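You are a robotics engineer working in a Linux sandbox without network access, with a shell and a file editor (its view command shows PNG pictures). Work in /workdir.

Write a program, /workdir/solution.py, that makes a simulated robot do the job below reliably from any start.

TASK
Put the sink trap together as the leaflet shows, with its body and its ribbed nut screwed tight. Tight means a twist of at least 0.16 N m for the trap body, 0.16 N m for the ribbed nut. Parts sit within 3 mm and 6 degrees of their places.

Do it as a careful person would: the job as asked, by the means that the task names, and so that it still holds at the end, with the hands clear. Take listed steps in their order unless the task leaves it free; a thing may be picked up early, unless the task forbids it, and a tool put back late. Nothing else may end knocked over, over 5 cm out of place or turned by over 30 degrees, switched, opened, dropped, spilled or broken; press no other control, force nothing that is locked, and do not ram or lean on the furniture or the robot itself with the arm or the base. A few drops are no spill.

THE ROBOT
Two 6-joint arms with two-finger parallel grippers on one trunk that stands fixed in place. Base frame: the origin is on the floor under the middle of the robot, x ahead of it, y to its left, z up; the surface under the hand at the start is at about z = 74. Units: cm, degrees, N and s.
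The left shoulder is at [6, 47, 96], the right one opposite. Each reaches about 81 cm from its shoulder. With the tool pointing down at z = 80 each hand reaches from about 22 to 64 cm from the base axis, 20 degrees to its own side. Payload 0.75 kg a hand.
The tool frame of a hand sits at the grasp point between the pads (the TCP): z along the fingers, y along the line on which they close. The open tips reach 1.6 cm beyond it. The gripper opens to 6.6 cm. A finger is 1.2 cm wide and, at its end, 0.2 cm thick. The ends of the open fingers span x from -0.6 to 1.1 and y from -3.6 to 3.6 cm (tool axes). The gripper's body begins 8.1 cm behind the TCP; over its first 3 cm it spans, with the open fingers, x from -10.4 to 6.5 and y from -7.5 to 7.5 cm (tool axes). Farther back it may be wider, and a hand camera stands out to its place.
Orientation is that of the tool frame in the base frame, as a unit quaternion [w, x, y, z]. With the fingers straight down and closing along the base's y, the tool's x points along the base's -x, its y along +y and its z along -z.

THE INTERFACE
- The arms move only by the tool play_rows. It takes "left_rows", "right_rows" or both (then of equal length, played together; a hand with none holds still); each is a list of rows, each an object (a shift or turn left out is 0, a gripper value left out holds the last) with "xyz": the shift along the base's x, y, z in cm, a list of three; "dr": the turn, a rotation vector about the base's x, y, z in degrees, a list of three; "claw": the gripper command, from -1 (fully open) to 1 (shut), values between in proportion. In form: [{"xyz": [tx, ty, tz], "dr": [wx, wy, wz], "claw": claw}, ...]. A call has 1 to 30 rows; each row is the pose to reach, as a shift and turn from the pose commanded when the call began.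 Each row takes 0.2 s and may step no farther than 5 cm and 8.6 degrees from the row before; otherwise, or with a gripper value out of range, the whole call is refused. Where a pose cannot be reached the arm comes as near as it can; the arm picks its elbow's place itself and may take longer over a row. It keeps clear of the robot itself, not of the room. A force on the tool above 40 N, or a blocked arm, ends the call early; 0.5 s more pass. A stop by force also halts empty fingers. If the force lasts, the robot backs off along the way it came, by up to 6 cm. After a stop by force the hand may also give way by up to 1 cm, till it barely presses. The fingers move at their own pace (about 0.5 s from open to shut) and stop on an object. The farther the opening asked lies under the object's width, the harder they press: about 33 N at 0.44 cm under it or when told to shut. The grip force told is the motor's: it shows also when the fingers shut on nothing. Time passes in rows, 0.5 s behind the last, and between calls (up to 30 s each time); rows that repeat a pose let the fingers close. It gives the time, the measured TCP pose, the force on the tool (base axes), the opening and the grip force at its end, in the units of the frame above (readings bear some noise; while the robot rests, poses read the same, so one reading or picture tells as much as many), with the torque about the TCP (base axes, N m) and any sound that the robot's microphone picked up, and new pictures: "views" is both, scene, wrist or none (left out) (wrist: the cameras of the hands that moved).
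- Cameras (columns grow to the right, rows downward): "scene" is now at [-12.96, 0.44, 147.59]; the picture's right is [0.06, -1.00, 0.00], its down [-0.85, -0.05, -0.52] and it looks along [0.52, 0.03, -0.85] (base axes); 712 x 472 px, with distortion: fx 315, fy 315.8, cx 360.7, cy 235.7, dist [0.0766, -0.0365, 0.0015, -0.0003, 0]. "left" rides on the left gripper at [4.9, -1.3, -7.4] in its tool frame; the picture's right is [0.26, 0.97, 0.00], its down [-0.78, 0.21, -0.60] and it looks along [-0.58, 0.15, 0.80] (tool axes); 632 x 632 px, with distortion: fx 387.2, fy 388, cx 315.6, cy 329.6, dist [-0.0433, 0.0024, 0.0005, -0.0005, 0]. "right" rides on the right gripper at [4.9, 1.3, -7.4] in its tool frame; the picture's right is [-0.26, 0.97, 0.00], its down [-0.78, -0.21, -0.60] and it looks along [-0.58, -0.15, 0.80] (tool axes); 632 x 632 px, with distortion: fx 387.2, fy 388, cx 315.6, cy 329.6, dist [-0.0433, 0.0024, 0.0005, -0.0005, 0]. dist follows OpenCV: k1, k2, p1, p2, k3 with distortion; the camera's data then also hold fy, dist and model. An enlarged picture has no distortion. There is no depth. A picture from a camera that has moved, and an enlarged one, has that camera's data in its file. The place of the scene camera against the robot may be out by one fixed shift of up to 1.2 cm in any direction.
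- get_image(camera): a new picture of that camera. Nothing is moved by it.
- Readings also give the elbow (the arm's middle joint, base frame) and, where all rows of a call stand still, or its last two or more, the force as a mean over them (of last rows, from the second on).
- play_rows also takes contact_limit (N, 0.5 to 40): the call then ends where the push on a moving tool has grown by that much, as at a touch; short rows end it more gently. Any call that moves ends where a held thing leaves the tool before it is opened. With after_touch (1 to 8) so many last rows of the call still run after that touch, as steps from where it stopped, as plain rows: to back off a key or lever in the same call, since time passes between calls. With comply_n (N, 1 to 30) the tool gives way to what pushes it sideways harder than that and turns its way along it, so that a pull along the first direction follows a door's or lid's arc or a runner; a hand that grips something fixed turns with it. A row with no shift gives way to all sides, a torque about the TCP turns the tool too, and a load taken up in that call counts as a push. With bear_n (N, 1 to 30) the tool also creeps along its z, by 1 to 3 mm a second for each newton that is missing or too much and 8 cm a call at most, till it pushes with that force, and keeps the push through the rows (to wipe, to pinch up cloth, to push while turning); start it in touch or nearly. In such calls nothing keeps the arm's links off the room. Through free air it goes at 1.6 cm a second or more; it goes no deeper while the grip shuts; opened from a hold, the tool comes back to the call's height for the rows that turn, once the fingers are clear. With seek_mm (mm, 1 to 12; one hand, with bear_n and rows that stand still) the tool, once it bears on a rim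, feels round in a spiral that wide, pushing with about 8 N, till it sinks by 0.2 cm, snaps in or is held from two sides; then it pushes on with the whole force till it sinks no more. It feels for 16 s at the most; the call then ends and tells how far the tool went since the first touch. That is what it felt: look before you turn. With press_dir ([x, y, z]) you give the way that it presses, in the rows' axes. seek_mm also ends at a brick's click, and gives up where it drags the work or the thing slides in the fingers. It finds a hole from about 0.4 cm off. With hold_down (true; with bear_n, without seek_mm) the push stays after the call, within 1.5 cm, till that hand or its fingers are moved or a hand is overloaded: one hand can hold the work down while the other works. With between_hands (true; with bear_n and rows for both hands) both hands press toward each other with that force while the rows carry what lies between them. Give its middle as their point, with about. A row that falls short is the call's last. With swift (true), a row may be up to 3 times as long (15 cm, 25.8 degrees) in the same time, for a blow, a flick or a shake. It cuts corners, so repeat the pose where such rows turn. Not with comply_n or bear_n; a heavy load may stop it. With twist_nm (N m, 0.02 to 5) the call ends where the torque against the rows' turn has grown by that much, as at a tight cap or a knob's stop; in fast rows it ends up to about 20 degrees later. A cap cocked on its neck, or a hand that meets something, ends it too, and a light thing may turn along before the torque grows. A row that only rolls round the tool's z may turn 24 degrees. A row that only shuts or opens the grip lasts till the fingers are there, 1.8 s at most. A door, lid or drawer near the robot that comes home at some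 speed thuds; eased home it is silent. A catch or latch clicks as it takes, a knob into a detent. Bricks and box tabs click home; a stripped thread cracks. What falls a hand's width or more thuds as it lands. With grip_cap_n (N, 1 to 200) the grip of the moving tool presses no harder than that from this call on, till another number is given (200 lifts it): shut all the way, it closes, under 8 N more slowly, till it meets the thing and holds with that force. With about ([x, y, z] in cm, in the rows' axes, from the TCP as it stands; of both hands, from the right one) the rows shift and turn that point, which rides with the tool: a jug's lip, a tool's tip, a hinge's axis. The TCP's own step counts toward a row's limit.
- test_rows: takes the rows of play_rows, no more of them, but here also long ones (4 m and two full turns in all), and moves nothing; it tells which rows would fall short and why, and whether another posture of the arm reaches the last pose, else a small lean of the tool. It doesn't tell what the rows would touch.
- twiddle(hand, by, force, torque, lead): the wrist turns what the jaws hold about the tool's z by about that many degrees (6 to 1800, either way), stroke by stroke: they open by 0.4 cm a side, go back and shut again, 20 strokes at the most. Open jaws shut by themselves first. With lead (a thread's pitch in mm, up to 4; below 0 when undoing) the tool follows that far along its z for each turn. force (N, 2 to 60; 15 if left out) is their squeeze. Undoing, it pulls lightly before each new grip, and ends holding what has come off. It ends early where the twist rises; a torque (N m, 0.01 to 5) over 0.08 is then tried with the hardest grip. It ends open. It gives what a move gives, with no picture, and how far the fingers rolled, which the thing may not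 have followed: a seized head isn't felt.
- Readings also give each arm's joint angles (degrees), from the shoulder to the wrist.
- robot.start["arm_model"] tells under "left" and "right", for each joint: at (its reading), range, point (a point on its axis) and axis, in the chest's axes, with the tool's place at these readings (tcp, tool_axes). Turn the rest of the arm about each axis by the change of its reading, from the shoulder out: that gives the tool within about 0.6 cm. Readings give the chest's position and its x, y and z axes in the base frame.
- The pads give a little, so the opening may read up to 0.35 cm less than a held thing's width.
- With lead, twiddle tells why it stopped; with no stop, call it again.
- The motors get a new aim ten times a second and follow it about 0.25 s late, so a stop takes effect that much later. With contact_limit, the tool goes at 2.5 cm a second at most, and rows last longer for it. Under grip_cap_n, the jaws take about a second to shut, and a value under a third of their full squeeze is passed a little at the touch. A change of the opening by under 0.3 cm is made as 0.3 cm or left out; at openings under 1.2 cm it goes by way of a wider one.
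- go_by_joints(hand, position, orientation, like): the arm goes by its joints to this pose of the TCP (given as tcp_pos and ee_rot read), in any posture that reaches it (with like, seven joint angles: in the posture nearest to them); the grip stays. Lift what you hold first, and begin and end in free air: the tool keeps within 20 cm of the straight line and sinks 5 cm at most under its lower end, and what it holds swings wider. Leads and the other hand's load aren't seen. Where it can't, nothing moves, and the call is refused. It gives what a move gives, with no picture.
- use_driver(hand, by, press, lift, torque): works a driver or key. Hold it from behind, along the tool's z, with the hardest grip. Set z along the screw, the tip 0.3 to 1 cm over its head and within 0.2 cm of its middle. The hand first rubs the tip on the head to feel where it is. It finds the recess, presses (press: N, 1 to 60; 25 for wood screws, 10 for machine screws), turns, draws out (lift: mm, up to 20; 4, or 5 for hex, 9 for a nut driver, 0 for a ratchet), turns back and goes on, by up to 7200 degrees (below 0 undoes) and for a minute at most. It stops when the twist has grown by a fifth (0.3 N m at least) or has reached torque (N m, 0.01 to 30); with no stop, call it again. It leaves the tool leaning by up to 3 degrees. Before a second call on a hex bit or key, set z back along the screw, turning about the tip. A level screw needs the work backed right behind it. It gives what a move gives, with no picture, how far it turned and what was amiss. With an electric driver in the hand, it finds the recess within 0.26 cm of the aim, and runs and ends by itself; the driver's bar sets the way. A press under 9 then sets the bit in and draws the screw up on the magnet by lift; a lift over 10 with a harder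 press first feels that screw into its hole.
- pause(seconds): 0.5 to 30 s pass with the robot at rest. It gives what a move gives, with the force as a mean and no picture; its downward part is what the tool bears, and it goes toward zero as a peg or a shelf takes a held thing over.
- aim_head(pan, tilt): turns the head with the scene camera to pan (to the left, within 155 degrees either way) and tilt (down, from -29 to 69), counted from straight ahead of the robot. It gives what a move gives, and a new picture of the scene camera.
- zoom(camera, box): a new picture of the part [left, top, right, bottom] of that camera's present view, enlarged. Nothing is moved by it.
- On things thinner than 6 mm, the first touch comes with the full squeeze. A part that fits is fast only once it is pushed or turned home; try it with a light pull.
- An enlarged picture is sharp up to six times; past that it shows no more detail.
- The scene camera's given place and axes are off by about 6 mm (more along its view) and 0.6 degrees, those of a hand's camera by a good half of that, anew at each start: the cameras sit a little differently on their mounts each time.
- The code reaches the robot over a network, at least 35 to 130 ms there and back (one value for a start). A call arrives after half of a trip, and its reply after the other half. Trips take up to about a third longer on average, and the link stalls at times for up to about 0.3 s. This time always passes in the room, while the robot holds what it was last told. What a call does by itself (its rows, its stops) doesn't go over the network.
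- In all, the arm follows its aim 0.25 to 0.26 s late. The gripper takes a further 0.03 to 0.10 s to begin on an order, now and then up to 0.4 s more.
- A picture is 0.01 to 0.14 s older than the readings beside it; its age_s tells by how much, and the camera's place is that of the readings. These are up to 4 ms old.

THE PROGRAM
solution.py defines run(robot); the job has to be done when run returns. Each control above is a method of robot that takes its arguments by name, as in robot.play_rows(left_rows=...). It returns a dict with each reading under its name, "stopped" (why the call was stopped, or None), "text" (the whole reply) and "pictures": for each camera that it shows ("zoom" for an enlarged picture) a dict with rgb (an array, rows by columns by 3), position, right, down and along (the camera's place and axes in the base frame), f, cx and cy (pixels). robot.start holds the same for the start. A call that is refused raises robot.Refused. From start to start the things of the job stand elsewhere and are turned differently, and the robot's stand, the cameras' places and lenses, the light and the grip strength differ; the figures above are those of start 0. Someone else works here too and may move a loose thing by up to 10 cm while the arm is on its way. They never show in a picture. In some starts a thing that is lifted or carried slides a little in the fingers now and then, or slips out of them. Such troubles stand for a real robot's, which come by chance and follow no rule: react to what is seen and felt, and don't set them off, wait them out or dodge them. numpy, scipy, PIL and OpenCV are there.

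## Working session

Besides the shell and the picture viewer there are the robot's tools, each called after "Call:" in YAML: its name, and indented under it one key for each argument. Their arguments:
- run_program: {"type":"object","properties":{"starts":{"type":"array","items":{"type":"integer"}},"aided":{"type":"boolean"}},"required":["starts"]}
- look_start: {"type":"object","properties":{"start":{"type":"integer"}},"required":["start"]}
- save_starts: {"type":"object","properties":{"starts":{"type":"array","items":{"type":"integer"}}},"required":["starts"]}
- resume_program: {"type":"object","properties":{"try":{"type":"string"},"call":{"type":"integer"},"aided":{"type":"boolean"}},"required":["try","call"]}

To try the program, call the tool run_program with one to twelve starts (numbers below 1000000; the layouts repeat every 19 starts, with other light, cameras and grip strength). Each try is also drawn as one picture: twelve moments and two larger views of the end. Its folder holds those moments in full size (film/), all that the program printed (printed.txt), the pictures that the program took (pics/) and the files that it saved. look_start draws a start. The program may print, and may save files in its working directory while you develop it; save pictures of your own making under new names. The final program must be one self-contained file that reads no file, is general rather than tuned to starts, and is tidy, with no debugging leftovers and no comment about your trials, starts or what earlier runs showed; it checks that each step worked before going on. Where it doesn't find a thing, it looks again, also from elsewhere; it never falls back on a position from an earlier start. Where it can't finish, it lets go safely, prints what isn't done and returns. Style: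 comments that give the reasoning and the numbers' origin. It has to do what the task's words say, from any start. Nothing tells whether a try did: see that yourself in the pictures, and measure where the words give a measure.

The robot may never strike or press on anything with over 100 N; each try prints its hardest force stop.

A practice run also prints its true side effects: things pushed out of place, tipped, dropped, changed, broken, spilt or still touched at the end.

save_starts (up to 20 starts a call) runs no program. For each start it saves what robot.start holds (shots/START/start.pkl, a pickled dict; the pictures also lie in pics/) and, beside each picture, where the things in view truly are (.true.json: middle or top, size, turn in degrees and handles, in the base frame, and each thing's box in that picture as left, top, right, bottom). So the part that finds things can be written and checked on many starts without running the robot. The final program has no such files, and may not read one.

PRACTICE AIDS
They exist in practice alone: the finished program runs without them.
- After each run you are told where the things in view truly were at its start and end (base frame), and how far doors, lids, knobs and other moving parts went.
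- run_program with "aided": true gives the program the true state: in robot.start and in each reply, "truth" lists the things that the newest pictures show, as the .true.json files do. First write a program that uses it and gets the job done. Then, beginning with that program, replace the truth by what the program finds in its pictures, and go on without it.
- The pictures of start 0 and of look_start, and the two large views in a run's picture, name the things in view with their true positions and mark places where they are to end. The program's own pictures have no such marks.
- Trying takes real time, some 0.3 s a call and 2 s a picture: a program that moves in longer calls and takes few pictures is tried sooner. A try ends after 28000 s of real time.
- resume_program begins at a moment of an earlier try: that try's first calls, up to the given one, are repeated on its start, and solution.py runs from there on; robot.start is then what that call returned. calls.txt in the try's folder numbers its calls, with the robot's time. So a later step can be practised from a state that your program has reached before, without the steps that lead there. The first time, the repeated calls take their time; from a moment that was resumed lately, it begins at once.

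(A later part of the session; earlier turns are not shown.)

```bash
cd /workdir && cat src/i_job.py
```

```text
# ------------------------------------------------------------------------------------------
# The job.
# ------------------------------------------------------------------------------------------
# What each part goes onto, and the heights on that at which it enters and comes to rest.
JOINTS = {BASKET: (BOWL, 5.6, 0.35), SEAL: (BOWL, 5.6, 4.2), BODY: (BOWL, 5.6, 5.5), PIPE: (BODY, 8.0, 5.8),
          WASHER: (PIPE, 8.5, 2.2), NUT: (PIPE, 6.58, 1.9), SOCKET: (PIPE, 8.5, 6.7),
          GRID: (SOCKET, 4.0, 2.42), STOPPER: (GRID, 1.8, 0.25)}
THREADS, PITCH = {BODY: 0.9, NUT: 0.9}, 0.3     # how far the screwed parts sink, and in one turn
# For each ring: the radius of the tube that it goes over, how deep its far side is hooked behind
# that, by how much that side keeps clear on the way down, and how far it is then drawn beyond snug.
HOOKS = {SEAL: (2.5, 0.35, 0.15, 0.03), WASHER: (1.6, 0.2, 0.25, 0.17)}
# The task asks for 0.16 N m.  The roll joint's own friction adds up to 0.05 to the reading, and
# its noise is some 0.02, so a reading of 0.25 is safely tight, and 0.32 is aimed at.
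TIGHT, FIRM = 0.25, 0.32
STROKE = 300        # degrees; the roll joint has 344
TRIES = 8           # for each step; setting a part down to take it anew is one of them


def seat_of(part):
    """The place on its support nearest to where a part is; a screwed one may be on its way down."""
    rest = JOINTS[part.shape][2]
    height = np.clip(part.local[2, 3], rest - THREADS.get(part.shape, 0), rest)
    return pose(height * UP, yaw(bearing(part.local[:3, 0])))


class Job(Hands):
    @property
    def mishaps(self):
        """What ends a step but not the job; a fit with too little to go on raises a ValueError."""
        return Trouble, self.robot.Refused, ValueError

    def support(self, part):
        return self.parts[JOINTS[part.shape][0]]

    def top(self):
        """The point on the trap's axis that is level with its highest part."""
        height = max(apply(part.pose, part.shape.height * UP)[2] for part in self.trap())
        return np.r_[self.parts[BOWL].pose[:2, 3], height]

    def cameras(self, arm):
        return [arm.camera, self.scene if arm.other.parked else arm.other.camera]

    def prepare(self):
        for arm in self.arms:
            arm.settle()
            self.move(arm, arm.by_joints(arm.angles, arm.solve(arm.parking)))
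            arm.parked = True
        self.find_board()
        self.survey()
        for arm in self.arms:
            self.calibrate(arm)
        self.find_board()       # the scene camera's error is known by now, too
        self.survey()
        # Each ring lies on two bars that run along x, 1 cm past it on either side.
        self.bars = [self.parts[ring].pose[:3, 3] + [(x * (ring.radius + 1), y * ring.radius, -0.1)
                                                     for x in np.linspace(-1, 1, 9) for y in (-0.42, 0.42)]
                     for ring in RINGS if self.parts[ring].found]
        self.prepared = True

    def stand(self, bowl):
        """The trap is built where both hands reach it and have room; the bowl is taken there."""
        self.site = bowl.pose[:3, 3]
        best = min(self.places(1.0, -4.2), key=self.site_cost)
        # Moving it is worth a small gain at first, and only a large one once it is loaded.
        if lean(bowl.pose) > 3 or self.site_cost(self.site) > self.site_cost(best) + (4 if bowl.fitted else 0.7):
            goals = spins(pose(best))
            plan = self.plan(bowl, bowl.pose, goals, 0)
            if plan.arm or len(self.trap()) < 2:    # a loaded one that can't be taken is left where it is
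                self.site, bowl.fitted = best, len(self.trap()) > 1
                return self.shift(bowl, plan if plan.arm else self.relay(bowl, goals))
        bowl.fitted = True

    def add(self, part):
        """Take a part to the trap, by way of the board if no one grip serves at both ends."""
        support, (_, entry, rest) = self.support(part), JOINTS[part.shape]
        if not self.stuck(part):
            goals = spins(upright(support.pose) @ pose((entry + 0.7 if part.shape in RINGS else rest) * UP))
            lift = self.top()[2] + 2 - goals[0][2, 3]
            if part.shape is PIPE and lean(part.pose) > 45 and part.pose[0, 2] > 0:     # its ends are alike
                part.local = part.local @ pose(PIPE.height * UP, pitch(180))
            plan = self.plan(part, part.pose, goals, lift)
            # A cost of 6 is a grip with 6 mm of room, or at the limit of a joint and rolled as well.
            relay = self.relay(part, goals, lift, plan.cost - 2) if plan.cost > 6 else Plan()
            if relay.arm:
                return self.shift(part, relay)
            if not plan.arm:
                return self.make_room(part)
            arm = plan.arm
            self.pick(part, plan)
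            self.go(arm, pose(lift * UP) @ plan.goal @ inverse(part.local), sinking=True)
            self.observe_from(arm.other, apply(support.pose, support.shape.height * UP))
            (self.hook if part.shape in RINGS else self.insert)(arm, plan.goal)
            self.release(arm, support)
            self.withdraw(arm)
            self.inspect(part, self.cameras(arm))
        # A seal that has stuck on the thread may look like one that is down, so it is always pushed.
        if self.stuck(part) and (part.shape is SEAL or not part.fitted):
            self.coax(part)
        if not part.fitted:
            raise Trouble(f"the {part.shape.name} isn't in its place")

    def make_room(self, part):
        """No hand gets at a part, so what stands nearest to it is moved away, if need be the trap."""
        gaps = {other: gap(self.riders(other), other.pose, skin(part.members, part.pose))
                for other in self.parts.values() if other.found and not other.carrier and other is not part}
        nearest = min(gaps, key=gaps.get)
        if part.carrier or gaps[nearest] >= 3:
            raise Trouble(f"there is no way to take the {part.shape.name}")
        return self.stand(nearest) if nearest.shape is BOWL else self.shift(nearest, self.relay(nearest))

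    def stuck(self, part):
        """Is this a ring that is nearly round its tube?  One that hangs beside it is taken up again."""
        middle = apply(part.local, part.shape.middle)
        return (part.shape in RINGS and part.carrier and lean(part.local) < 25
                and length(middle[:2]) < 0.55 and middle[2] < JOINTS[part.shape][1] + 0.45)

    def sight_support(self, views, support, shares=(1, 5)):
        """The trap is loose on the board and its upper parts have play, so a touch shifts them."""
        bowl = self.parts[BOWL]
        for share in shares:
            self.belief.loosen(bowl, [0.07 * share, 0.07 * share, 0, 0, 0, 0])
            if self.sight(views, support, [[0.01, 0.01, 0.01, 0.4 * share, 0.4 * share, 0]], support.local[:3, 3]):
                return True
        return False

    def aim(self, arm, shares=(1, 5)):
        """Measure the load against the mouth of its support, with both hands' cameras."""
        part, support = arm.load, self.support(arm.load)
        points = apply(support.pose, support.shape.skin)
        views = self.watch(arm, self.cameras(arm), corners(points[points[:, 2] > points[:, 2].max() - 6], 0.5))
        if not views or not self.sight_support(views, support, shares):
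            raise Trouble(f"the {part.shape.name} isn't seen over the {support.shape.name}")

    def insert(self, arm, goal):
        """Lower the load into its support.  The tightest fits have 0.5 mm of play, so it may land
        on the rim; then it goes up and tries again, later on a little off the measured axis."""
        part, support, (_, entry, rest) = arm.load, self.support(arm.load), JOINTS[arm.load.shape]

        def mark(height):
            return apply(support.pose, height * UP) + aside

        def sink(height, **options):
            return arm.glide(mark(height), part.local[:3, 3], **options)
        self.aim(arm)
        for aside in [0, 0, *(0.07 * heading(angle) for angle in range(0, 1000, 144))]:
            axes = turn(swing(goal[:3, 2], support.pose[:3, 2])) @ goal[:3, :3]
            self.move(arm, arm.run_up(pose(mark(entry + 1.3), axes) @ inverse(part.local)), sinking=True)
            sink(entry + 0.25)
            self.aim(arm)
            depth = max(entry - 0.6, rest)
            sink(depth)
            if part.pose[2, 3] < mark(depth)[2] + 0.25:
                # It is only let down, not pressed: the loose trap would rock.
                return sink(rest + 0.1, within=0.1)
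        raise Trouble(f"the {part.shape.name} doesn't go in")

    def hook_pose(self, arm, goal):
        """The tool's pose in which a ring is tilted by 8 mm across, its far side down behind the
        tube.  Also that side's inner edge in the tool frame, the way from it to the fingers (which
        is across the arm), and the tilt as a rotation vector."""
        ring, (tube, depth, _, _) = arm.load, HOOKS[arm.load.shape]
        rim = apply(self.support(ring).pose, JOINTS[ring.shape][1] * UP)
        pinched = unit(apply(inverse(ring.local), PINCH) * [1, 1, 0])
        way = np.cross(UP, heading(bearing(rim - arm.shoulder)))
        way *= np.sign(way @ goal[:3, :3] @ pinched)
        tilt = np.degrees(0.4 / tube) * np.cross(way, UP)
        tool = pose(axes=turn(tilt) @ yaw(bearing(way) - bearing(pinched))) @ inverse(ring.local)
        edge = apply(ring.local, -ring.shape.solids[0].start[:, 0].min() * pinched)
        return pose(rim - tube * way - depth * UP - apply(tool, edge)) @ tool, edge, way, tilt

    def hook(self, arm, goal):
        """A ring has 0.5 mm of play, and a finger inside it.  Its far side is hooked behind the tube
        and drawn snug, which centres it.  Only if it is then seen round the tube is it let go.  That
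        finger has to stay over the rim: caught between ring and tube, it would lift the ring off."""
        ring, support, entry = arm.load, self.support(arm.load), JOINTS[arm.load.shape][1]
        _, _, loose, snug = HOOKS[ring.shape]
        for _ in range(4):
            for height in (2.5, 1.3):
                self.aim(arm)
                tool, edge, way, tilt = self.hook_pose(arm, goal)
                hover = pose(height * UP - loose * way) @ tool
                self.move(arm, arm.straight(arm.pose, hover)[:-1] + arm.run_up(hover), sinking=True)
            arm.glide(apply(tool, edge) - loose * way, edge, within=0.05)
            arm.sidestep(apply(tool, edge) + snug * way, edge)
            tips = skin(fingers_at(arm.width), np.eye(4))
            if ring.shape is SEAL:
                arm.settle()        # or the tool would creep another 2 mm down before it has let go
            else:
                # Small and tall, the washer would jam at this tilt, so it is rocked nearly level,
                # with the fingertips down on the rim.  Its far side is to stay 3.5 mm down.
                free = apply(inverse(ring.local), tips)[:, 2].min()
                vector = (np.clip(0.35 - free, 0.05, 0.4) / 0.8 - 1) * tilt
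                level = about(apply(arm.pose, edge), vector) @ arm.pose
                arm.rock(edge, vector, apply(level, tips)[:, 2].min() - apply(support.pose, entry * UP)[2])
            self.aim(arm, shares=(5,))
            over, tips = inverse(support.pose) @ ring.pose, apply(inverse(support.pose) @ arm.pose, tips)
            if (length(over[:2, 3]) < 0.2 and apply(over, ring.shape.skin)[:, 2].min() < entry - 0.12
                    and (ring.shape is WASHER or tips[:, 2].min() > entry + 0.1)):
                return
            self.withdraw(arm, 2.5)
        raise Trouble(f"the {ring.shape.name} doesn't go over the {support.shape.name}")

    def coax(self, ring):
        """Bring down a ring that has stuck at a slant: the fingertips slide down both sides of the
        tube, one of them onto the ring's high side."""
        support, (_, entry, rest) = self.support(ring), JOINTS[ring.shape]
        width, low = 2 * HOOKS[ring.shape][0] + 0.2, heading(bearing(ring.pose[:3, 2]))
        tips = apply(support.pose, (rest + ring.shape.height + 0.45) * UP)
        tools = [pose(tips - axes @ PINCH, axes) for slant in (10, 20, 30) for side in range(0, 360, 15)
                 for axes in [yaw(side) @ pitch(-slant) @ DOWN]]
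        choices = [(min(lean(ring.local) / 3, 3) * (1 - abs(tool[:3, 1] @ low)) + 2 * (1 + tool[2, 2]), tool, (), tool)
                   for tool in tools]
        under = [part for part in self.trap() if part is not ring]
        _, tool, arm = min(((*Room(self, arm, under, [ring]).best(choices, width, entry - rest + 1), arm)
                            for arm in self.arms), key=lambda choice: choice[0])
        if tool is None:
            raise Trouble(f"there is no way to push the {ring.shape.name} down")

        def sink(height, aside):
            """The lowest corner of the fingertips is 0.45 cm under their middle."""
            self.go(arm, pose(apply(support.pose, (entry + 2.5) * UP) + aside - tips) @ tool, sinking=True)
            self.sight_support([self.picture(camera, corners(skin(ring.members, ring.pose), 3))
                                for camera in self.cameras(arm)], support)
            arm.glide(apply(support.pose, (entry + 0.6) * UP) + aside, PINCH)
            arm.glide(apply(support.pose, (height + 0.45) * UP) + aside, PINCH, within=0.06)
        if arm.other.parked:
            self.observe_from(arm.other, tips)
        if ring.shape is SEAL and length(ring.local[:2, 3]) > 0.15:
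            # Its high side lies on the rim; it comes off that once the low side is flush with the bowl.
            arm.open_to(WIDEST)
            sink(rest - 0.4, 0.2 * low)
            arm.open_to(2 * BOWL.radius - 0.15)
            arm.open_to(WIDEST)
            self.withdraw(arm, 4)
        arm.open_to(width)
        sink(rest + ring.shape.height, 0.04 * low)
        arm.open_to(width + 1.2)
        self.withdraw(arm, entry - rest + 1.5)
        self.inspect(ring, self.cameras(arm))

    def tinted(self, views, ring):
        """A ring's outline is much like that of what it lies against, so its colour has to tell: for
        each view, the share of its core line that looks more like the ring than like its support."""
        support, shares = self.support(ring), []
        expected = np.subtract(TINTS[ring.shape], TINTS[support.shape])
        core = apply(ring.pose, [WALLS[ring.shape] * heading(angle) + ring.shape.middle for angle in range(0, 360, 8)])
        for view in views:
            first, *others = self.in_the_way(view.camera, ring)
            shown = core[first.visible(view, core, others)]
            behind = support.thing().face(view, self.in_the_way(view.camera, support))
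            if len(shown) > 5 and len(behind) > 3:
                tints = view.tints(shown) - view.tint(behind)
                shares.append(np.mean(tint_misfit(tints, expected) < tint_misfit(tints, 0)))
        return shares or [0.0]

    def perch(self, views, part):
        """Measure a part that has stuck on its way in, or hangs on the rim.  Returns if it is there."""
        (_, entry, rest), seat, middle = JOINTS[part.shape], seat_of(part)[:3, :3], part.shape.middle
        guesses = [pose(height * UP, seat) for height in np.arange(rest + 0.5, entry + 0.7, 0.5)]
        slants = (14, 0.1), (26, 0.4), (42, 0.8)        # the steeper it hangs, the farther off the axis
        for (tilt, aside), angle, sunk in itertools.product(slants, range(0, 360, 30), (0, 0.6)):
            guesses.append(about(middle + entry * UP, tilt * heading(angle), aside * heading(angle - 90) - sunk * UP)
                           @ pose(entry * UP, seat))

        def colour():
            return np.mean(self.tinted(views, part)) if part.shape in RINGS else 1.0

        def promise(guess):
            part.local = guess
            slides = [slide_search(view, part.thing(), self.in_the_way(view.camera, part), 0.25) for view in views]
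            return np.mean([found[0][0] if found else 0 for found in slides]) + colour()
        before, outcomes = self.belief.copy(), []
        for guess in sorted(guesses, key=promise)[-6:]:
            self.belief.revert(before)
            if self.measure_from([guess], [0.25, 0.25, 0.3, 5, 5, 10], views, part) and colour() > 0.65:
                matches = [thing.match for view in views for thing in [self.fit(view, part)] if thing]
                outcomes.append((np.mean(matches or [0]) + colour(), self.belief.copy()))
        self.belief.revert(max(outcomes, key=lambda outcome: outcome[0])[1] if outcomes else before)
        return bool(outcomes)

    def inspect(self, part, cameras, leeway=1.0):
        """See whether a part is in its place on the trap, somewhere else on it, or not there."""
        support, (_, entry, rest) = self.support(part), JOINTS[part.shape]
        if part.carrier is not support:
            part.local, part.carrier = pose(rest * UP), support
        part.local, part.found = seat_of(part), True
        region = np.r_[skin(part.members, part.pose), skin(part.members, support.pose @ pose(entry * UP)),
                       apply(support.pose, support.shape.skin)]
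        views = [self.picture(camera, corners(region, 0.8)) for camera in cameras]
        self.sight_support(views, support)
        seated = (self.measure_from([part.local], [0.06, 0.06, 0.15, 1.5, 1.5, 6], views, part)
                  and (part.shape not in RINGS or min(self.tinted(views, part)) > 0.8))
        part.found = seated or self.perch(views, part)
        # The task allows 3 mm and 6 degrees; the rest is left for the measurement.
        miss = inverse(seat_of(part)) @ part.local
        part.fitted = part.found and length(miss[:3, 3]) < 0.25 * leeway and lean(miss) < 4.5 * leeway
        if not part.found:
            self.lose(part)

    def bare(self, above, part):
        """From the side, a part may be no more than a line on its support's rim.  In a view from
        above, a support that is bare fits worse with the part than without, by 5 cm of edge or more."""
        support, merits = self.support(part), []
        others = [other.thing() for other in self.parts.values() if other.found and other not in (part, support)]
        above.pose, (_, doubt, floor) = self.scene.pose, self.doubt(self.scene, support)
        for riders in ([], [(part.shape, part.local)]):
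            thing = Thing(support.members + riders, support.pose)
            locate(above, thing, others, 2.5 * doubt + 9 * floor + np.diag([0.04, 0.04, 0.01, 0, 0, 0]))
            merits.append((thing.match - 0.4) * thing.seen)
        return merits[0] > merits[1] + 2

    def review(self, part):
        """After a mishap: has the part got onto the trap, and are the ones before it still on?
        Those were seen in their places before, so only a plain change counts."""
        above = self.picture(self.scene, corners(self.top()[None], 7))
        cameras = [arm.camera for arm in self.arms if self.observe_from(arm, self.top() - 3 * UP)] or [self.scene]
        for camera in cameras:
            self.look_round(self.picture(camera))
        doubtful = [(part, 1.0)] * bool(part.carrier or not part.found)
        doubtful += [(other, 2.5) for other in self.trap()[:0:-1] if other is not part]
        for other, leeway in itertools.takewhile(lambda entry: not entry[0].tight, doubtful):
            self.inspect(other, cameras, leeway)
            if other.found and not self.bare(above, other):
                break       # whatever is still on the trap shows that the parts under it are, too
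            self.lose(other)
        for arm in self.arms:
            self.park(arm)

    def screw(self, part):
        """Turn a part down its thread, stroke by stroke, with the tool upright on its axis."""
        arm = self.arms[np.argmin(self.reaches(part.pose[:3, 3]))]
        tips, home = PINCH * UP, JOINTS[part.shape][2] - THREADS[part.shape]

        def over(height, way=1):
            """The grip is 6 mm under the part's top, which leaves the fingertips 13 mm to slide."""
            tool = pose(apply(part.pose, (part.shape.height - 0.6) * UP) + height * UP + tips, DOWN)
            return tool @ pose(axes=yaw(-way * STROKE / 2 - arm.solve(tool)[5] + arm.offset.value[5]))
        arm.open_to(opening(part.shape))
        self.go(arm, over(3))
        self.observe_from(arm.other, apply(part.pose, part.pivot))
        twist = 0.0
        for _ in range(12):     # three turns make four full strokes
            self.inspect(part, self.cameras(arm))
            if not part.fitted:
                raise Trouble(f"the {part.shape.name} isn't on its thread")
            if twist > TIGHT and part.local[2, 3] < home + 0.2:
                break
            way = -1 if twist > TIGHT else 1        # one that binds before it is down is cocked
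            self.go(arm, over(2, way), sinking=True)
            arm.glide(apply(over(0, way), tips), tips)
            twist = self.stroke(arm, part, way)
            self.withdraw(arm, 2.6)
        else:
            raise Trouble(f"the {part.shape.name} doesn't get tight")
        part.tight = twist
        # At the last the whole trap turns on the board, and the outlet with it.
        body = self.parts[BODY]
        views = [self.picture(camera, corners(apply(body.pose, BODY.centre)[None], 8)) for camera in self.cameras(arm)]
        self.measure_from([seat_of(body) @ pose(axes=yaw(angle)) for angle in range(-90, 21, 15)],
                          [0.05, 0.05, 0.05, 0.3, 0.3, 6], views, body)
        self.withdraw(arm)

    def stroke(self, arm, part, way):
        """Grip, turn once and let go.  Returns the twist if the thread came to its end, else 0.
        No hand fits under this one to hold the bowl; pressed down with 18 N, its rubber foot
        holds about 0.25 N m, and then slips, so that the thread can't be overtightened."""
        arm.open_to(0.0)
        if not fits_width(arm, part.shape):
            raise Trouble(f"the fingers didn't get the {part.shape.name}")
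        # A weak grip slides down under the push, and fingertips that come to bear on the body can
        # catch there and lift the trap.  So after 8 mm, besides the thread's lead, the grip is renewed.
        start, floor, twist = arm.read[5], arm.pose[2, 3] - 0.8 - STROKE / 360 * PITCH, 0.0
        step = way * STROKE / 5 * (ROLL + PITCH / 360 * arm.sinking(arm.angles))
        arm.send([arm.command + arm.push(18)] * 2)
        for _ in range(5):
            turned = arm.send([arm.command + step] * 2, twist_nm=0.25 if way > 0 else 0.5)
            if not turned or arm.twist > 0.2 or arm.pose[2, 3] < floor:
                twist = self.tighten(arm, floor) if way > 0 and arm.pose[2, 3] > floor else 0.0
                break
        arm.settle()
        arm.open_to(opening(part.shape))
        angle = arm.read[5] - start
        part.local = part.local @ pose(-angle / 360 * PITCH * UP, yaw(-angle))
        self.belief.loosen(self.parts[BOWL], [0.2, 0.2, 0, 0, 0, 0])
        return twist

    def tighten(self, arm, floor):
        """Press harder, but well under the stop at 40 N, and tug in steps of 6 degrees; the foot
        creeps away from smaller ones.  Returns the mean of the two highest twists read."""
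        arm.settle()
        arm.send([arm.command + arm.push(24)] * 2)
        twists = [0.0, 0.0]
        while (len(twists) < 8 and np.mean(twists[-2:]) < FIRM and arm.read[5] < HIGHEST[5] - 6
               and arm.pose[2, 3] > floor - 0.2 and arm.send([arm.command + 6 * ROLL])):
            twists = sorted(twists + [arm.twist])
        return float(np.mean(twists[-2:]))

    def left_to_do(self):
        """The steps that remain, in the leaflet's order, as (name, method, part)."""
        bowl = self.parts[BOWL]
        steps = [("stand the bowl", self.stand, bowl)] * (not bowl.fitted or length(bowl.pose[:3, 3] - self.site) > 3)
        for shape in PARTS[1:]:
            part = self.parts[shape]
            steps += [(f"fit the {shape.name}", self.add, part)] * (not part.fitted)
            steps += [(f"screw the {shape.name} tight", self.screw, part)] * (shape in THREADS and not part.tight)
        return steps

    def advance(self, troubled):
        """Look at how things stand, and do the next step."""
        if not self.prepared:
            return self.prepare()
        # The trap leaned under the touches of the last step; by now it stands straight again.
        bowl = self.parts[BOWL]
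        if bowl.fitted and 1 < lean(bowl.pose) < 20:
            bowl.local = resting(BOWL, upright(bowl.pose)[:3, :3], bowl.pose[:3, 3])
            self.belief.forget(bowl, [0.4, 0.4, 0.02, 0.1, 0.1, 3])
        for part in self.trap()[1:]:
            part.local = seat_of(part)
            self.belief.forget(part, [0.02, 0.02, 0.02, 0.7, 0.7, 3], part.local[:3, 3])
        self.survey()
        part = self.left_to_do()[0][2]
        if troubled and part is not bowl and bowl.found:
            self.review(part)
        for _, step, part in self.left_to_do()[:1]:
            # Even a part that isn't needed yet has to be found, or a hand might sweep it away.
            if any(other in (bowl, part) or not other.sought for other in self.missing()):
                self.comb()
            for needed in (bowl, part):
                if not needed.found:
                    raise Trouble(f"the {needed.shape.name} isn't to be found")
            # A part that stands within 2 cm of the trap would soon be out of the hands' reach.
            for other in self.parts.values() if part is not bowl else ():
                if (other.found and not other.carrier and other not in (part, bowl) and not other.shifted
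                        and gap([(BOWL, np.eye(4))], bowl.pose, skin(other.members, other.pose)) < 2):
                    other.shifted = True
                    return self.shift(other, self.relay(other))
            step(part)

    def recover(self):
        for arm in self.arms:
            for anywhere in (False, False, True):
                with contextlib.suppress(*self.mishaps):
                    self.free(arm, anywhere)
                    break

    def work(self):
        tries, troubled = collections.Counter(), False
        while self.left_to_do() and tries[name := self.left_to_do()[0][0]] < TRIES:
            tries[name] += 1
            try:
                self.advance(troubled)
                troubled = False
            except self.mishaps as trouble:
                print(f"To {name}: {trouble}.")
                troubled = True
                if self.board is not None:
                    self.recover()
        for arm in self.arms if self.board is not None else ():
            with contextlib.suppress(*self.mishaps):
                self.park(arm)


def run(robot):
    job = Job(robot)
    job.work()
    if job.left_to_do():
        print("Not done:", ", ".join(name for name, _, _ in job.left_to_do()) + ".")
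    else:
        print("The trap is together; the twists read", ", ".join(
            f"{job.parts[shape].tight:.2f} N m at the {shape.name}" for shape in THREADS) + ".")
```

```bash
cd /workdir && cat src/h_hands.py src/g_plan.py
```

```text
# ------------------------------------------------------------------------------------------
# Handling: looking, picking up and putting down.
# ------------------------------------------------------------------------------------------
# How far things may have strayed since they were last seen, the likely case first: a part on the
# board, and one in the fingers (it slides along the pads, and turns about the line between them).
NUDGES = ([0.05, 0.05, 0.01, 0.1, 0.1, 0.5], [0.6, 0.6, 0.3, 4, 4, 8])
SLIDES = ([0.08, 0.01, 0.08, 0.3, 1.5, 0.3], [0.5, 0.05, 0.5, 3, 10, 3])


def corners(points, margin):
    return np.array(list(itertools.product(*zip(points.min(0) - margin, points.max(0) + margin))))


def fits_width(arm, shape):
    """Are the fingers shut on this part?  The pads give by up to 0.35 cm."""
    return max(GRIPS[shape][0] - 0.5, 0.06) < arm.width < GRIPS[shape][0] + (0.12 if shape in RINGS else 0.3)


class Hands(Planner):
    def load_of(self, arm):
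        return [(shape, arm.load.local @ at) for shape, at in self.riders(arm.load)] if arm.load else []

    def move(self, arm, path, sinking=False):
        arm.parked = False
        if not arm.follow(path, sinking):
            raise Trouble(f"the {arm.side} arm was stopped ({arm.stopped})")

    def go(self, arm, tool, sinking=False):
        """Take the tool to a pose by a clear route."""
        end = arm.run_up(tool) if sinking else [arm.solve(tool)]
        if arm.freedom(end[-1]) < -4:
            raise Trouble("a pose is out of reach")
        path = Room(self, arm).route(end[0], arm.width, self.load_of(arm))
        if path is not None:
            self.move(arm, path + end[1:], sinking)
        elif arm.other.parked or arm.other.load:
            raise Trouble("there is no clear way for the arm")
        else:
            self.park(arm.other)
            self.go(arm, tool, sinking)

    def park(self, arm):
        if not arm.parked:
            self.go(arm, arm.parking)
            arm.parked = True

    def withdraw(self, arm, height=None):
        """Rise straight up: by a height, or till the hand and its load are over all beside them."""
        if height is None:
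            lowest = skin(fingers_at(arm.width) + self.load_of(arm), arm.pose)[:, 2].min()
            points = Room(self, arm).points
            beside = points[np.linalg.norm((points - apply(arm.pose, PINCH))[:, :2], axis=1) < 4.5]
            height = np.clip(beside[:, 2].max(initial=0) + 1.2 - lowest, 2, 11)
        self.move(arm, arm.straight(arm.pose, pose(height * UP) @ arm.pose))

    def observe_from(self, arm, point):
        """Put an idle hand's camera where it sees a point from the side, as nearly across the other
        camera's view as may be.  A hand that turns over the point sweeps a circle of 13 cm."""
        room, choices = Room(self, arm), []
        # The point is to show 10 degrees under the picture's middle, below the fingers.
        ray = arm.camera.local[:3, :3] @ unit([0, 0.18, 1])
        for side, slant, far in itertools.product(range(-45, 46, 15), (10, 20, 30, 40), (28, 32, 36)):
            axes = yaw(bearing(point - arm.shoulder) + side) @ pitch(-slant) @ DOWN
            tool = pose(point - axes @ (ray * far + arm.camera.local[:3, 3]), axes)
            apart = abs(wrap(bearing(axes @ ray) - bearing(point - arm.other.camera.pose[:3, 3])))
            choices.append((abs(apart - 90) / 30 + (40 - slant) / 20 + far / 10 + 0.3 * room.cost(tool), tool))
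        for cost, tool in sorted(choices, key=lambda choice: choice[0]):
            sight = np.linspace(apply(tool, arm.camera.local[:3, 3]), point - 4 * UP, 30)[:-6]
            if (cost < np.inf and room.clearance(arm.solve(tool), arm.width) > 2.5
                    and min(piece.distance(sight).min() for piece in room.furniture) > 0.5
                    and np.linalg.norm((skin(hand(arm.width), tool) - point)[:, :2], axis=1).min() > 14.5):
                self.go(arm, tool)
                return True
        return False

    def sight(self, views, part, spreads, hinge=None):
        """Measure a part, granting it ever more freedom till it is seen."""
        for spread in spreads:
            self.belief.loosen(part, spread, hinge)
            if any([self.measure(view, part) for view in views]):
                return True
        return False

    def look_round(self, view):
        """Measure all that stands well inside a view, the nearest first.  Returns who wasn't there.
        While the arm's errors are large a wrong first fit would spoil all the others, so it is
        taken back unless most of them bear it out."""
        middles = {part: apply(part.pose, part.pivot) for part in self.parts.values()
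                   if part.found and not part.carrier}
        parts = sorted((part for part in middles if view.off_middle(middles[part]) < 0.9),
                       key=lambda part: length(middles[part] - view.place))
        before = self.belief.copy()
        for first in range(len(parts)):
            there = {part: self.measure(view, part) for part in parts[first:] + parts[:first]}
            absent = [part for part in parts if there[part] is False]
            if sum(map(bool, there.values())) > len(absent):
                return [part for part in absent if length(middles[part] - view.place) < 35]
            self.belief.revert(before)
        return []

    def see_fingers(self, view, arm):
        """Learn a camera's mount from its own hand.  A fit to the fingers' outline has 95 % on edges.
        One that takes a cut-out for it has up to 90 %, so fits from all over the doubt compete; that
        is largest along the view."""
        _, doubt, floor = self.doubt(arm.camera, arm.fingers)
        things = [Thing(arm.fingers.members, pose(view.pose[:3, :3] @ shift) @ arm.pose)
                  for shift in itertools.product((-0.3, 0, 0.3), (-0.3, 0, 0.3), np.linspace(-1.5, 1.5, 7))]
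        for thing in things:
            settle(view, thing, (), arm.pose, 2.5 * doubt + 9 * floor)
        best = max(things, key=lambda thing: thing.match)
        return best.match > 0.92 and self.learn(view, arm.fingers, best)

    def calibrate(self, arm):
        """The arm's offsets and its camera's mount are learnt from safely above the parts, where the
        dark fingers show well against the board."""
        (near, right), (_, left) = self.board
        arm.open_to(WIDEST)
        seen = False
        for x, y, z, side, slant in ((12, 20, 95, -35, 15), (14, 6, 93, -55, 30), (16, 26, 92, 20, 5)):
            tool = pose([near + x, (left + right) / 2 + y * arm.sign, z], yaw(side * arm.sign) @ pitch(-slant) @ DOWN)
            if arm.freedom(arm.solve(tool)) > 3:
                self.go(arm, tool)
                view = self.picture(arm.camera)
                seen = self.see_fingers(view, arm) or seen
                self.look_round(view)
        self.park(arm)
        if not seen:
            raise Trouble(f"the {arm.side} fingers aren't to be made out")

    def missing(self):
        return [part for part in self.parts.values() if not part.found and not part.carrier]

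    def survey(self):
        """With the arms out of the way, see that each thing is where it was, and find what isn't."""
        for arm in self.arms:
            self.park(arm)
        views = self.tiles()
        for part in self.parts.values():
            if part.found and not part.carrier:
                self.belief.loosen(part, [0.1, 0.1, 0, 0, 0, 0])
                there = self.measure(min(views, key=lambda view: view.off_middle(part.pose[:3, 3])), part)
                # What only a hand's camera could make out isn't expected to show from here.
                part.found = there is not False or part.finder is not self.scene
        self.search(views, self.missing())

    def overlook(self, point, attempt):
        """A hand camera's view of a point from 29 cm, in each attempt from another side.  The fingers
        stay 11 cm or more over the board, higher than any part that isn't known to be there."""
        arm = self.arms[np.argmin(self.reaches(point))]
        self.park(arm.other)
        room, ray = Room(self, arm), arm.camera.local[:3, :3] @ unit([0, -0.3, 1])      # above the fingers
        for slant, side in itertools.product((0, 10, 20, -10), np.roll((0, -35, 35), attempt)):
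            axes = yaw(bearing(point - arm.shoulder) + side) @ pitch(-slant) @ DOWN
            tool = pose(point - axes @ (ray * 29 + arm.camera.local[:3, 3]), axes)
            if arm.freedom(arm.solve(tool)) > 3 and room.clearance(arm.solve(tool), arm.width) > 2.5:
                self.go(arm, tool)
                return self.picture(arm.camera)
        return None

    def deny(self, part):
        part.denied.append(part.thing().middle)
        part.found, part.carrier = False, None

    def comb(self):
        """Search for what is missing with the hands' cameras, over the board and the table round
        it, beginning where it is suspected or was last seen."""
        (x, y), sought = self.board.mean(0), self.missing()
        spots = [np.array([x + dx, y + dy, BOARD]) for dx in (-8, 13) for dy in range(-40, 41, 16)]
        spots.sort(key=lambda spot: min(length(spot - part.pose[:3, 3]) for part in sought))
        for spot in [part.hint for part in sought if part.hint is not None] + spots:
            if view := self.missing() and self.overlook(spot, self.combed):
                for other in self.look_round(view):
                    other.found = other.fitted
                missing = self.missing()
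                self.search([view], missing, margin=12)
                # A drawing on the leaflet can pass for a part, but not from two sides.
                for part in missing:
                    view = part.found and self.overlook(part.thing().middle, self.combed + 1)
                    if view and self.measure(view, part, match=0.35) is False:
                        self.deny(part)
        for arm in self.arms:
            self.park(arm)
        for part in sought:
            part.sought = not part.found
        self.combed += 1

    def pick(self, part, plan):
        """Look from a little way back and from just above, sink round the part, shut and lift."""
        arm, shape = plan.arm, part.shape
        part.gripped.append((part.pose @ plan.grip)[:3, :3])
        arm.open_to(opening(shape))
        for back, over, spare in ((5, 2.5, 1.2), (0, 1.3, 0.2)):
            tool = part.pose @ plan.grip @ pose([0, 0, -back])
            points, room = apply(part.pose, shape.skin), Room(self, arm)
            least = max(points[:, 2].max() + over - apply(tool, PINCH)[2], 0)
            hovers = [pose((least + more) * UP) @ tool for more in range(12)]
            self.go(arm, next((at for at in hovers if room.clearance(arm.solve(at), arm.width) > spare), hovers[0]),
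                    sinking=True)
            if not self.sight([self.picture(arm.camera, corners(points, 1 + back / 5))], part, NUDGES):
                self.deny(part)
                raise Trouble(f"the {shape.name} isn't where it was")
        mark = apply(part.pose @ plan.grip, PINCH)
        arm.glide(mark, PINCH, within=0.06)
        if length(apply(arm.pose, PINCH) - mark) > 0.5:
            raise Trouble(f"the hand met something at the {shape.name}")
        self.close(arm, part)
        self.withdraw(arm)
        if not self.watch(arm, [arm.camera]):
            raise Trouble(f"the {shape.name} isn't seen in the fingers")

    def close(self, arm, part):
        arm.open_to(0.0)
        if not fits_width(arm, part.shape):
            raise Trouble(f"the fingers didn't get the {part.shape.name}")
        # The fingers centre the part, and a ring's far side tips up by some 5 degrees.
        local = inverse(arm.pose) @ part.pose
        aside = apply(local, GRIPS[part.shape][1] * UP)[1]
        local[1, 3] += np.sign(aside) * WALLS.get(part.shape, 0) - aside
        spread = [0.15, 0.05, 0.15, 1.5, 2.5, 1.5]
        if part.shape in RINGS:
            local, spread = about(PINCH, [-5 * np.sign(aside), 0, 0]) @ local, [0.15, 0.05, 0.1, 4, 3, 3]
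        part.local, part.carrier, arm.load = local, arm, part
        self.belief.forget(part, spread, PINCH)

    def watch(self, arm, cameras, points=()):
        """Measure the load.  Returns the views, which also show some points, if it was seen."""
        part = arm.load
        if not fits_width(arm, part.shape):
            raise Trouble(f"the {part.shape.name} slipped out of the fingers")
        region = np.array([*corners(apply(part.pose, part.shape.skin), 0.7), *points])
        views = [self.picture(camera, region) for camera in cameras]
        return views if self.sight(views, part, SLIDES, PINCH) else None

    def release(self, arm, support=None):
        part, at = arm.load, arm.load.pose
        arm.open_to(opening(part.shape))
        part.local = inverse(support.pose) @ at if support else at
        part.carrier, arm.load = support, None
        self.belief.forget(part, [0.2, 0.2, 0.1, 2, 2, 3])

    def put_down(self, arm, goal):
        """Set the load down on the board, by touch."""
        part = arm.load
        self.go(arm, pose(3 * UP) @ goal @ inverse(part.local), sinking=True)
        seen = self.watch(arm, [arm.camera])
        tool = goal @ inverse(part.local)
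        self.move(arm, arm.run_up(pose(2 * UP) @ tool), sinking=True)
        arm.glide(apply(tool, PINCH) - (0.15 if seen else 1.0) * UP, PINCH, within=0.2)
        self.release(arm)
        part.local = pose((part.pose[:3, 3] - goal[:3, 3]) * [1, 1, 0]) @ goal
        self.belief.forget(part, [0.3, 0.3, *self.spread(part, goal)[2:5], 5])
        self.withdraw(arm)
        part.found = self.sight([self.picture(arm.camera)], part, NUDGES)

    def shift(self, part, plan):
        if not plan.arm:
            raise Trouble(f"there is no way to move the {part.shape.name}")
        self.pick(part, plan)
        self.put_down(plan.arm, plan.goal)

    def put_away(self, arm):
        """Set the load down wherever the grip that the hand has allows."""
        part, room, load = arm.load, Room(self, arm), self.load_of(arm)
        choices = [(cost, goal @ inverse(part.local), load, goal) for cost, goals in self.clearings(part)
                   for goal in goals]
        _, goal = room.best(choices, opening(part.shape), 3)
        if goal is None:
            raise Trouble(f"there is no place for the {part.shape.name}")
        self.put_down(arm, goal)

    def free(self, arm, anywhere):
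        """Get a hand empty and clear after a mishap; if need be it sets its load down where it is."""
        arm.settle()
        part = arm.load
        if part and fits_width(arm, part.shape):
            if not anywhere:
                self.withdraw(arm)
                return self.put_away(arm)
            arm.glide(apply(arm.pose, PINCH) * [1, 1, 0] + TABLE * UP, PINCH, within=0.5)
        if part:
            self.release(arm)
            part.found = False
        if not arm.parked:
            arm.open_to(arm.width + 2)
            self.withdraw(arm)


# ------------------------------------------------------------------------------------------
# Planning: grips and routes that keep clear of everything.
# ------------------------------------------------------------------------------------------
PINCH = np.array([0.35, 0.0, 1.15])     # the middle of the fingertips, in the tool frame
# Where each part is gripped: its width there and the height on its axis.
GRIPS = {BOWL: (5.8, 3.0), BASKET: (1.0, 6.0), SEAL: (0.34, 0.4), BODY: (3.94, 6.9), PIPE: (3.2, 5.0),
         WASHER: (0.31, 0.66), NUT: (4.92, 1.3), SOCKET: (5.44, 3.5), GRID: (6.0, 1.6), STOPPER: (1.8, 2.6)}
# The rubber rings squash and slide out of a grip across them, so they are pinched by the wall,
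# at this radius, and as high up as will hold them.
WALLS = {SEAL: 2.73, WASHER: 1.8}
Plan = collections.namedtuple("Plan", "cost arm grip goal", defaults=(np.inf, None, None, None))


def grips(shape, at):
    """The grips on a part at a pose, as (cost, tool in the part's frame), in groups that differ
    by a turn about its axis.  The fingers point downward and close nearly on the level."""
    up = at[2, :3]
    slants = (0, 10, 20, 30) if shape in RINGS else (0, 15, 25, 35, 45, 55, 65, 75, 90, 115, 135)
    # Slanted by some 28 degrees, the hand's camera looks under the part at what it goes onto.
    liked = 8 if shape in RINGS else 28
    for slant in sorted({*slants, *np.negative(slants) * (shape not in RINGS)}, key=lambda s: abs(s - liked)):
        for wall in (1, -1) if shape in RINGS else (0,):
            group = []
            for side in bearing(up) + np.arange(0, 360, 15):
                axes = yaw(side) @ pitch(-slant) @ DOWN
                if up @ axes[:, 2] < -0.4 and abs(up @ axes[:, 1]) < 0.4:
                    place = GRIPS[shape][1] * UP + wall * WALLS.get(shape, 0) * axes[:, 1]
                    cost = abs(abs(slant) - liked) / 20 + 0.6 * (slant < 0) + 4 * abs(up @ axes[:, 1])
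                    group.append((cost, pose(place - axes @ PINCH, axes)))
            yield group


def spins(at):
    return [at @ pose(axes=yaw(angle)) for angle in range(0, 360, 15)]


def opening(shape):
    return min(GRIPS[shape][0] + (1.0 if shape in RINGS else 2.2), WIDEST)


def hand(width):
    return fingers_at(width) + [(PALM, np.eye(4))]


def skin(members, at):
    return np.concatenate([apply(at @ place, shape.skin) for shape, place in members])


def gap(members, at, points):
    """From some shapes at a pose to the nearest of some points (3 cm if it is farther)."""
    local, least = apply(inverse(at), points), 3.0
    for shape, place in members:
        near = local[np.square(local - apply(place, shape.centre)).sum(1) < (shape.size + 3) ** 2]
        for solid in shape.solids if len(near) else ():
            least = min(least, solid.distance(apply(inverse(place @ solid.frame), near)).min())
    return least


class Room:
    """All that an arm has to keep clear of, as things stand.  The fingers may come right up to
    the parts that are at hand, and those that are gone don't count."""

    def __init__(self, world, arm, at_hand=(), gone=()):
        self.world, self.arm = world, arm
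        held = world.with_riders(arm.load) if arm.load else []
        parts = [part for part in world.parts.values() if (part.found or part.fitted) and part not in held]
        links = arm.other.chain(arm.other.angles)[2]
        rods = np.r_[np.linspace(links[1], links[2], 12), np.linspace(links[2], links[3], 12)]
        self.points = np.concatenate(
            [skin(part.members, part.pose) for part in parts if part not in (*at_hand, *gone)]
            + [skin(hand(arm.other.width), arm.other.pose)]
            + world.bars * (not at_hand or at_hand[0].shape not in RINGS)
            + [rods + 4 * way for way in np.r_[np.eye(3), -np.eye(3)]])
        self.near = np.concatenate([np.zeros((0, 3))] + [skin(part.members, part.pose) for part in at_hand])
        # The leaflet leans back by 30 degrees from 2 cm behind the board, or behind a part that
        # lies there; the wall is 17 cm to the right; the robot's deck and its arms' bases are near.
        (_, right), (far, _) = world.board
        foot = max([far + 1.5] + [skin(part.members, part.pose)[:, 0].max() + 1 for part in parts])
        self.furniture = [Block([(foot + x + 0.45 * z, y, TABLE + z) for x in (0, 50)
                                 for y in (-90, 90) for z in (0, 30)]),
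                          box((-50, 150), (right - 60, right - 16), (0, 200)),
                          box((-50, 17.5), (-90, 90), (0, 83.5)),
                          box((-10, 16), (37, 57), (0, 100)), box((-10, 16), (-57, -37), (0, 100))]

    def clearance(self, angles, width, load=()):
        """The least gap round the forearm, the hand and its load.  The fingertips and the load may
        come down to the ground, so their height counts 1 cm more."""
        tool, _, (_, _, elbow, wrist, _, _) = self.arm.chain(angles)
        palm, rest = skin([(PALM, np.eye(4))], tool), skin(fingers_at(width) + list(load), tool)
        along = np.clip((self.points - elbow) @ unit(wrist - elbow), 0, FOREARM)
        forearm = np.linalg.norm(self.points - elbow - np.outer(along, unit(wrist - elbow)), axis=1).min() - 4
        return min(palm[:, 2].min() - BOARD, (rest[:, 2] - self.world.level(rest, 1)).min() + 1, forearm,
                   gap(hand(width) + list(load), tool, self.points),
                   *[piece.distance(np.r_[palm[::3], rest[::3]]).min() for piece in self.furniture])

    def cost(self, tool):
        """How awkward a pose is for the arm: near a limit, or with the forearm rolled, which brings
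        more joints and their friction into a fine move.  The waist steers best, so the fingers
        had better close across the arm."""
        angles = self.arm.solve(tool)
        freedom = self.arm.freedom(angles)
        return np.inf if freedom < 0 else (4 * max(0, 1 - freedom / 12) ** 2 + (angles[3] / 60) ** 2
                                           + 0.4 * abs(tool[:3, 1] @ heading(angles[0])))

    def best(self, choices, width, lift, bound=np.inf):
        """Of some (cost, tool pose, load, anything) the cheapest cost and its last item, once the
        arm and the clearance are counted, there and on the way down from lift cm higher."""
        best = (bound, None)
        priced = [(cost + self.cost(tool), tool, *rest) for cost, tool, *rest in choices]
        for cost, tool, load, item in sorted(priced, key=lambda choice: choice[0]):
            if cost >= best[0]:
                break
            cost += 0.5 * self.cost(pose(lift * UP) @ tool)
            room = 3.0
            for at in [pose(share * lift * UP) @ tool for share in (0, 0.3, 1)]:
                if cost < best[0] and room > 0.4:
                    room = min(room, self.clearance(self.arm.solve(at), width, load),
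                               gap([(PALM, np.eye(4))], at, self.near),
                               20 * gap(fingers_at(width), at, self.near))
            cost += 4 * max(0, 1.3 - room) + 0.3 * max(0, 2.5 - room)
            if room > 0.4 and cost < best[0]:
                best = (cost, item)
        return best if best[1] is not None else (np.inf, None)

    def route(self, goal, width, load):
        """A path by the joints to some angles, raised by the shoulder just where it has to be."""
        arm = self.arm
        path = np.array([arm.angles] + arm.by_joints(arm.angles, goal))
        places = np.array([arm.tool(angles)[:3, 3] for angles in path])
        gone = np.r_[0, np.cumsum(np.linalg.norm(np.diff(places, axis=0), axis=1)
                                  + 0.2 * np.abs(np.diff(path[:, 3:], axis=0)).max(1))]
        # 2 cm of room covers the corners that the joints cut; the two ends may have less.
        first, last = (self.clearance(angles, width, load) for angles in path[[0, -1]])
        if last < 0:
            return None
        wanted = np.minimum(2.0, np.minimum(first + 0.4 * gone, last + 0.4 * (gone[-1] - gone)) - 0.05)
        lifts = np.zeros(len(path))
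        while True:
            smooth = (lifts - 1.2 * np.abs(gone[:, None] - gone)).max(1)
            raised = path - np.outer(smooth, SHOULDER)
            tight = [i for i, angles in enumerate(raised) if self.clearance(angles, width, load) < wanted[i]]
            if not tight:
                break
            lifts[tight] = smooth[tight] + 2
            if lifts.max() > 40:
                return None
        corners = [path[0], *raised, path[-1]]
        return [step for a, b in zip(corners, corners[1:])
                for step in np.linspace(a, b, int(abs(b[1] - a[1]) / 3) + 2)[1:]
                ] if smooth.any() else list(path[1:])


class Planner(World):
    def plan(self, part, start, goals, lift, bound=np.inf):
        """The best arm and grip to take a part from a pose to one of some goals: on the board, or
        on the trap, coming down from lift cm above."""
        stand_in, gone = Part(part.shape, self.riders(part)), self.with_riders(part)
        stand_in.local, best, width = start, Plan(bound), opening(part.shape)
        # A ring that hangs on a tube is taken above the rim, or the tube would be pinched with it.
        floor = apply(part.carrier.pose, part.carrier.shape.height * UP)[2] + 0.4 if (
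            part.carrier and part.shape in RINGS) else 0

        def worn(tool):
            """A grip that has come to nothing twice is given up for one that is 25 degrees from it."""
            return 1.5 * max(sum(length(turn_of(tool[:3, :3] @ axes.T)) < 25 for axes in part.gripped) - 1, 0)
        for arm in self.arms:
            here = Room(self, arm, [stand_in] + self.trap() * bool(part.carrier), gone)
            there = Room(self, arm, self.trap() * bool(lift), gone)
            for group in grips(part.shape, start):
                cost, grip = here.best([(cost + worn(start @ grip), start @ grip, (), grip) for cost, grip in group
                                        if apply(start @ grip, PINCH)[2] > floor], width, 4, best.cost)
                if grip is not None:
                    load = [(shape, inverse(grip) @ at) for shape, at in stand_in.members]
                    cost, goal = there.best([(cost, goal @ grip, load, goal) for goal in goals],
                                            width, lift or 3, best.cost)
                    best = best if goal is None else Plan(cost, arm, grip, goal)
        return best if best.arm else Plan()

    def elbow_room(self, place, part):
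        """The gaps on the level from a place to the other parts, and to the bars."""
        clouds = [skin(other.members, other.pose) for other in self.parts.values()
                  if other.found and other not in self.with_riders(part)]
        return [np.array([np.linalg.norm((cloud - place)[:, :2], axis=1).min() for cloud in group])
                for group in (clouds, self.bars)]

    def reaches(self, place):
        return np.array([length((place - arm.shoulder)[:2]) for arm in self.arms])

    def site_cost(self, place):
        """How poor a place is for building the trap.  An upright hand reaches the nut up to 57 cm
        from its shoulder, a slanted one the top up to 63; a hand needs some 9 cm beside the trap."""
        parts, bars = self.elbow_room(place, self.parts[BOWL])
        reaches = self.reaches(place)
        return (np.square(np.maximum(reaches - 54, 0)).sum() / 25 + 5 * max(reaches.min() - 56.5, 0)
                + np.square(np.maximum(9 - parts, 0)).sum() / 5 + 5 * np.maximum(4.5 - bars, 0).sum()
                + 100 * (parts < 4).sum())

    def clearings(self, part):
        """Poses in which a part can be set down, with room round it and well within reach."""
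        def crowding(place):
            parts, bars = self.elbow_room(place, part)
            room = np.r_[parts, bars + 2, length((place - self.site)[:2]) - 5].min() - part.shape.size
            return 3 * max(0, 4 - room)
        free = [(crowding(place), self.reaches(place), place) for place in self.places(2.5, -1.5 - part.shape.size)]
        places = []
        for whose in ([0], [1], [0, 1]) * 2:        # 44 cm from a shoulder is the most comfortable
            cost, _, place = min(free, key=lambda entry: entry[0] + np.abs(entry[1][whose] - 44).max() / 6)
            free = [entry for entry in free if length(entry[2] - place) > 5]
            places.append((cost, place))
        for cost, place in places:
            towards = bearing(self.arms[np.argmin(self.reaches(place))].shoulder - place)
            for axes, _ in attitudes(part.shape):
                # It is stood upright or laid down; then it is easiest to stand up with its top towards the arm.
                lies = abs(axes[2, 2]) < 0.5
                for side in (0, -50, 50) if lies else (0,) * int(axes[2, 2] == 1):
                    at = resting(part.shape, yaw(towards + side - bearing(axes[:, 2])) @ axes, place)
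                    yield cost, [at] if lies and part.shape is BODY else spins(at)

    def relay(self, part, goals=None, lift=0, bound=np.inf):
        """The best way to set a part down elsewhere, so that it can go on to some goals."""
        best = Plan(bound)
        for cost, stops in sorted(self.clearings(part), key=lambda entry: entry[0]):
            first = self.plan(part, part.pose, stops, 0, best.cost - cost)
            if first.arm:
                cost += first.cost
                cost += self.plan(part, first.goal, goals, lift, best.cost - cost).cost if goals else 0
                best = min(best, first._replace(cost=cost), key=lambda plan: plan.cost)
        return best if best.arm else Plan()
```

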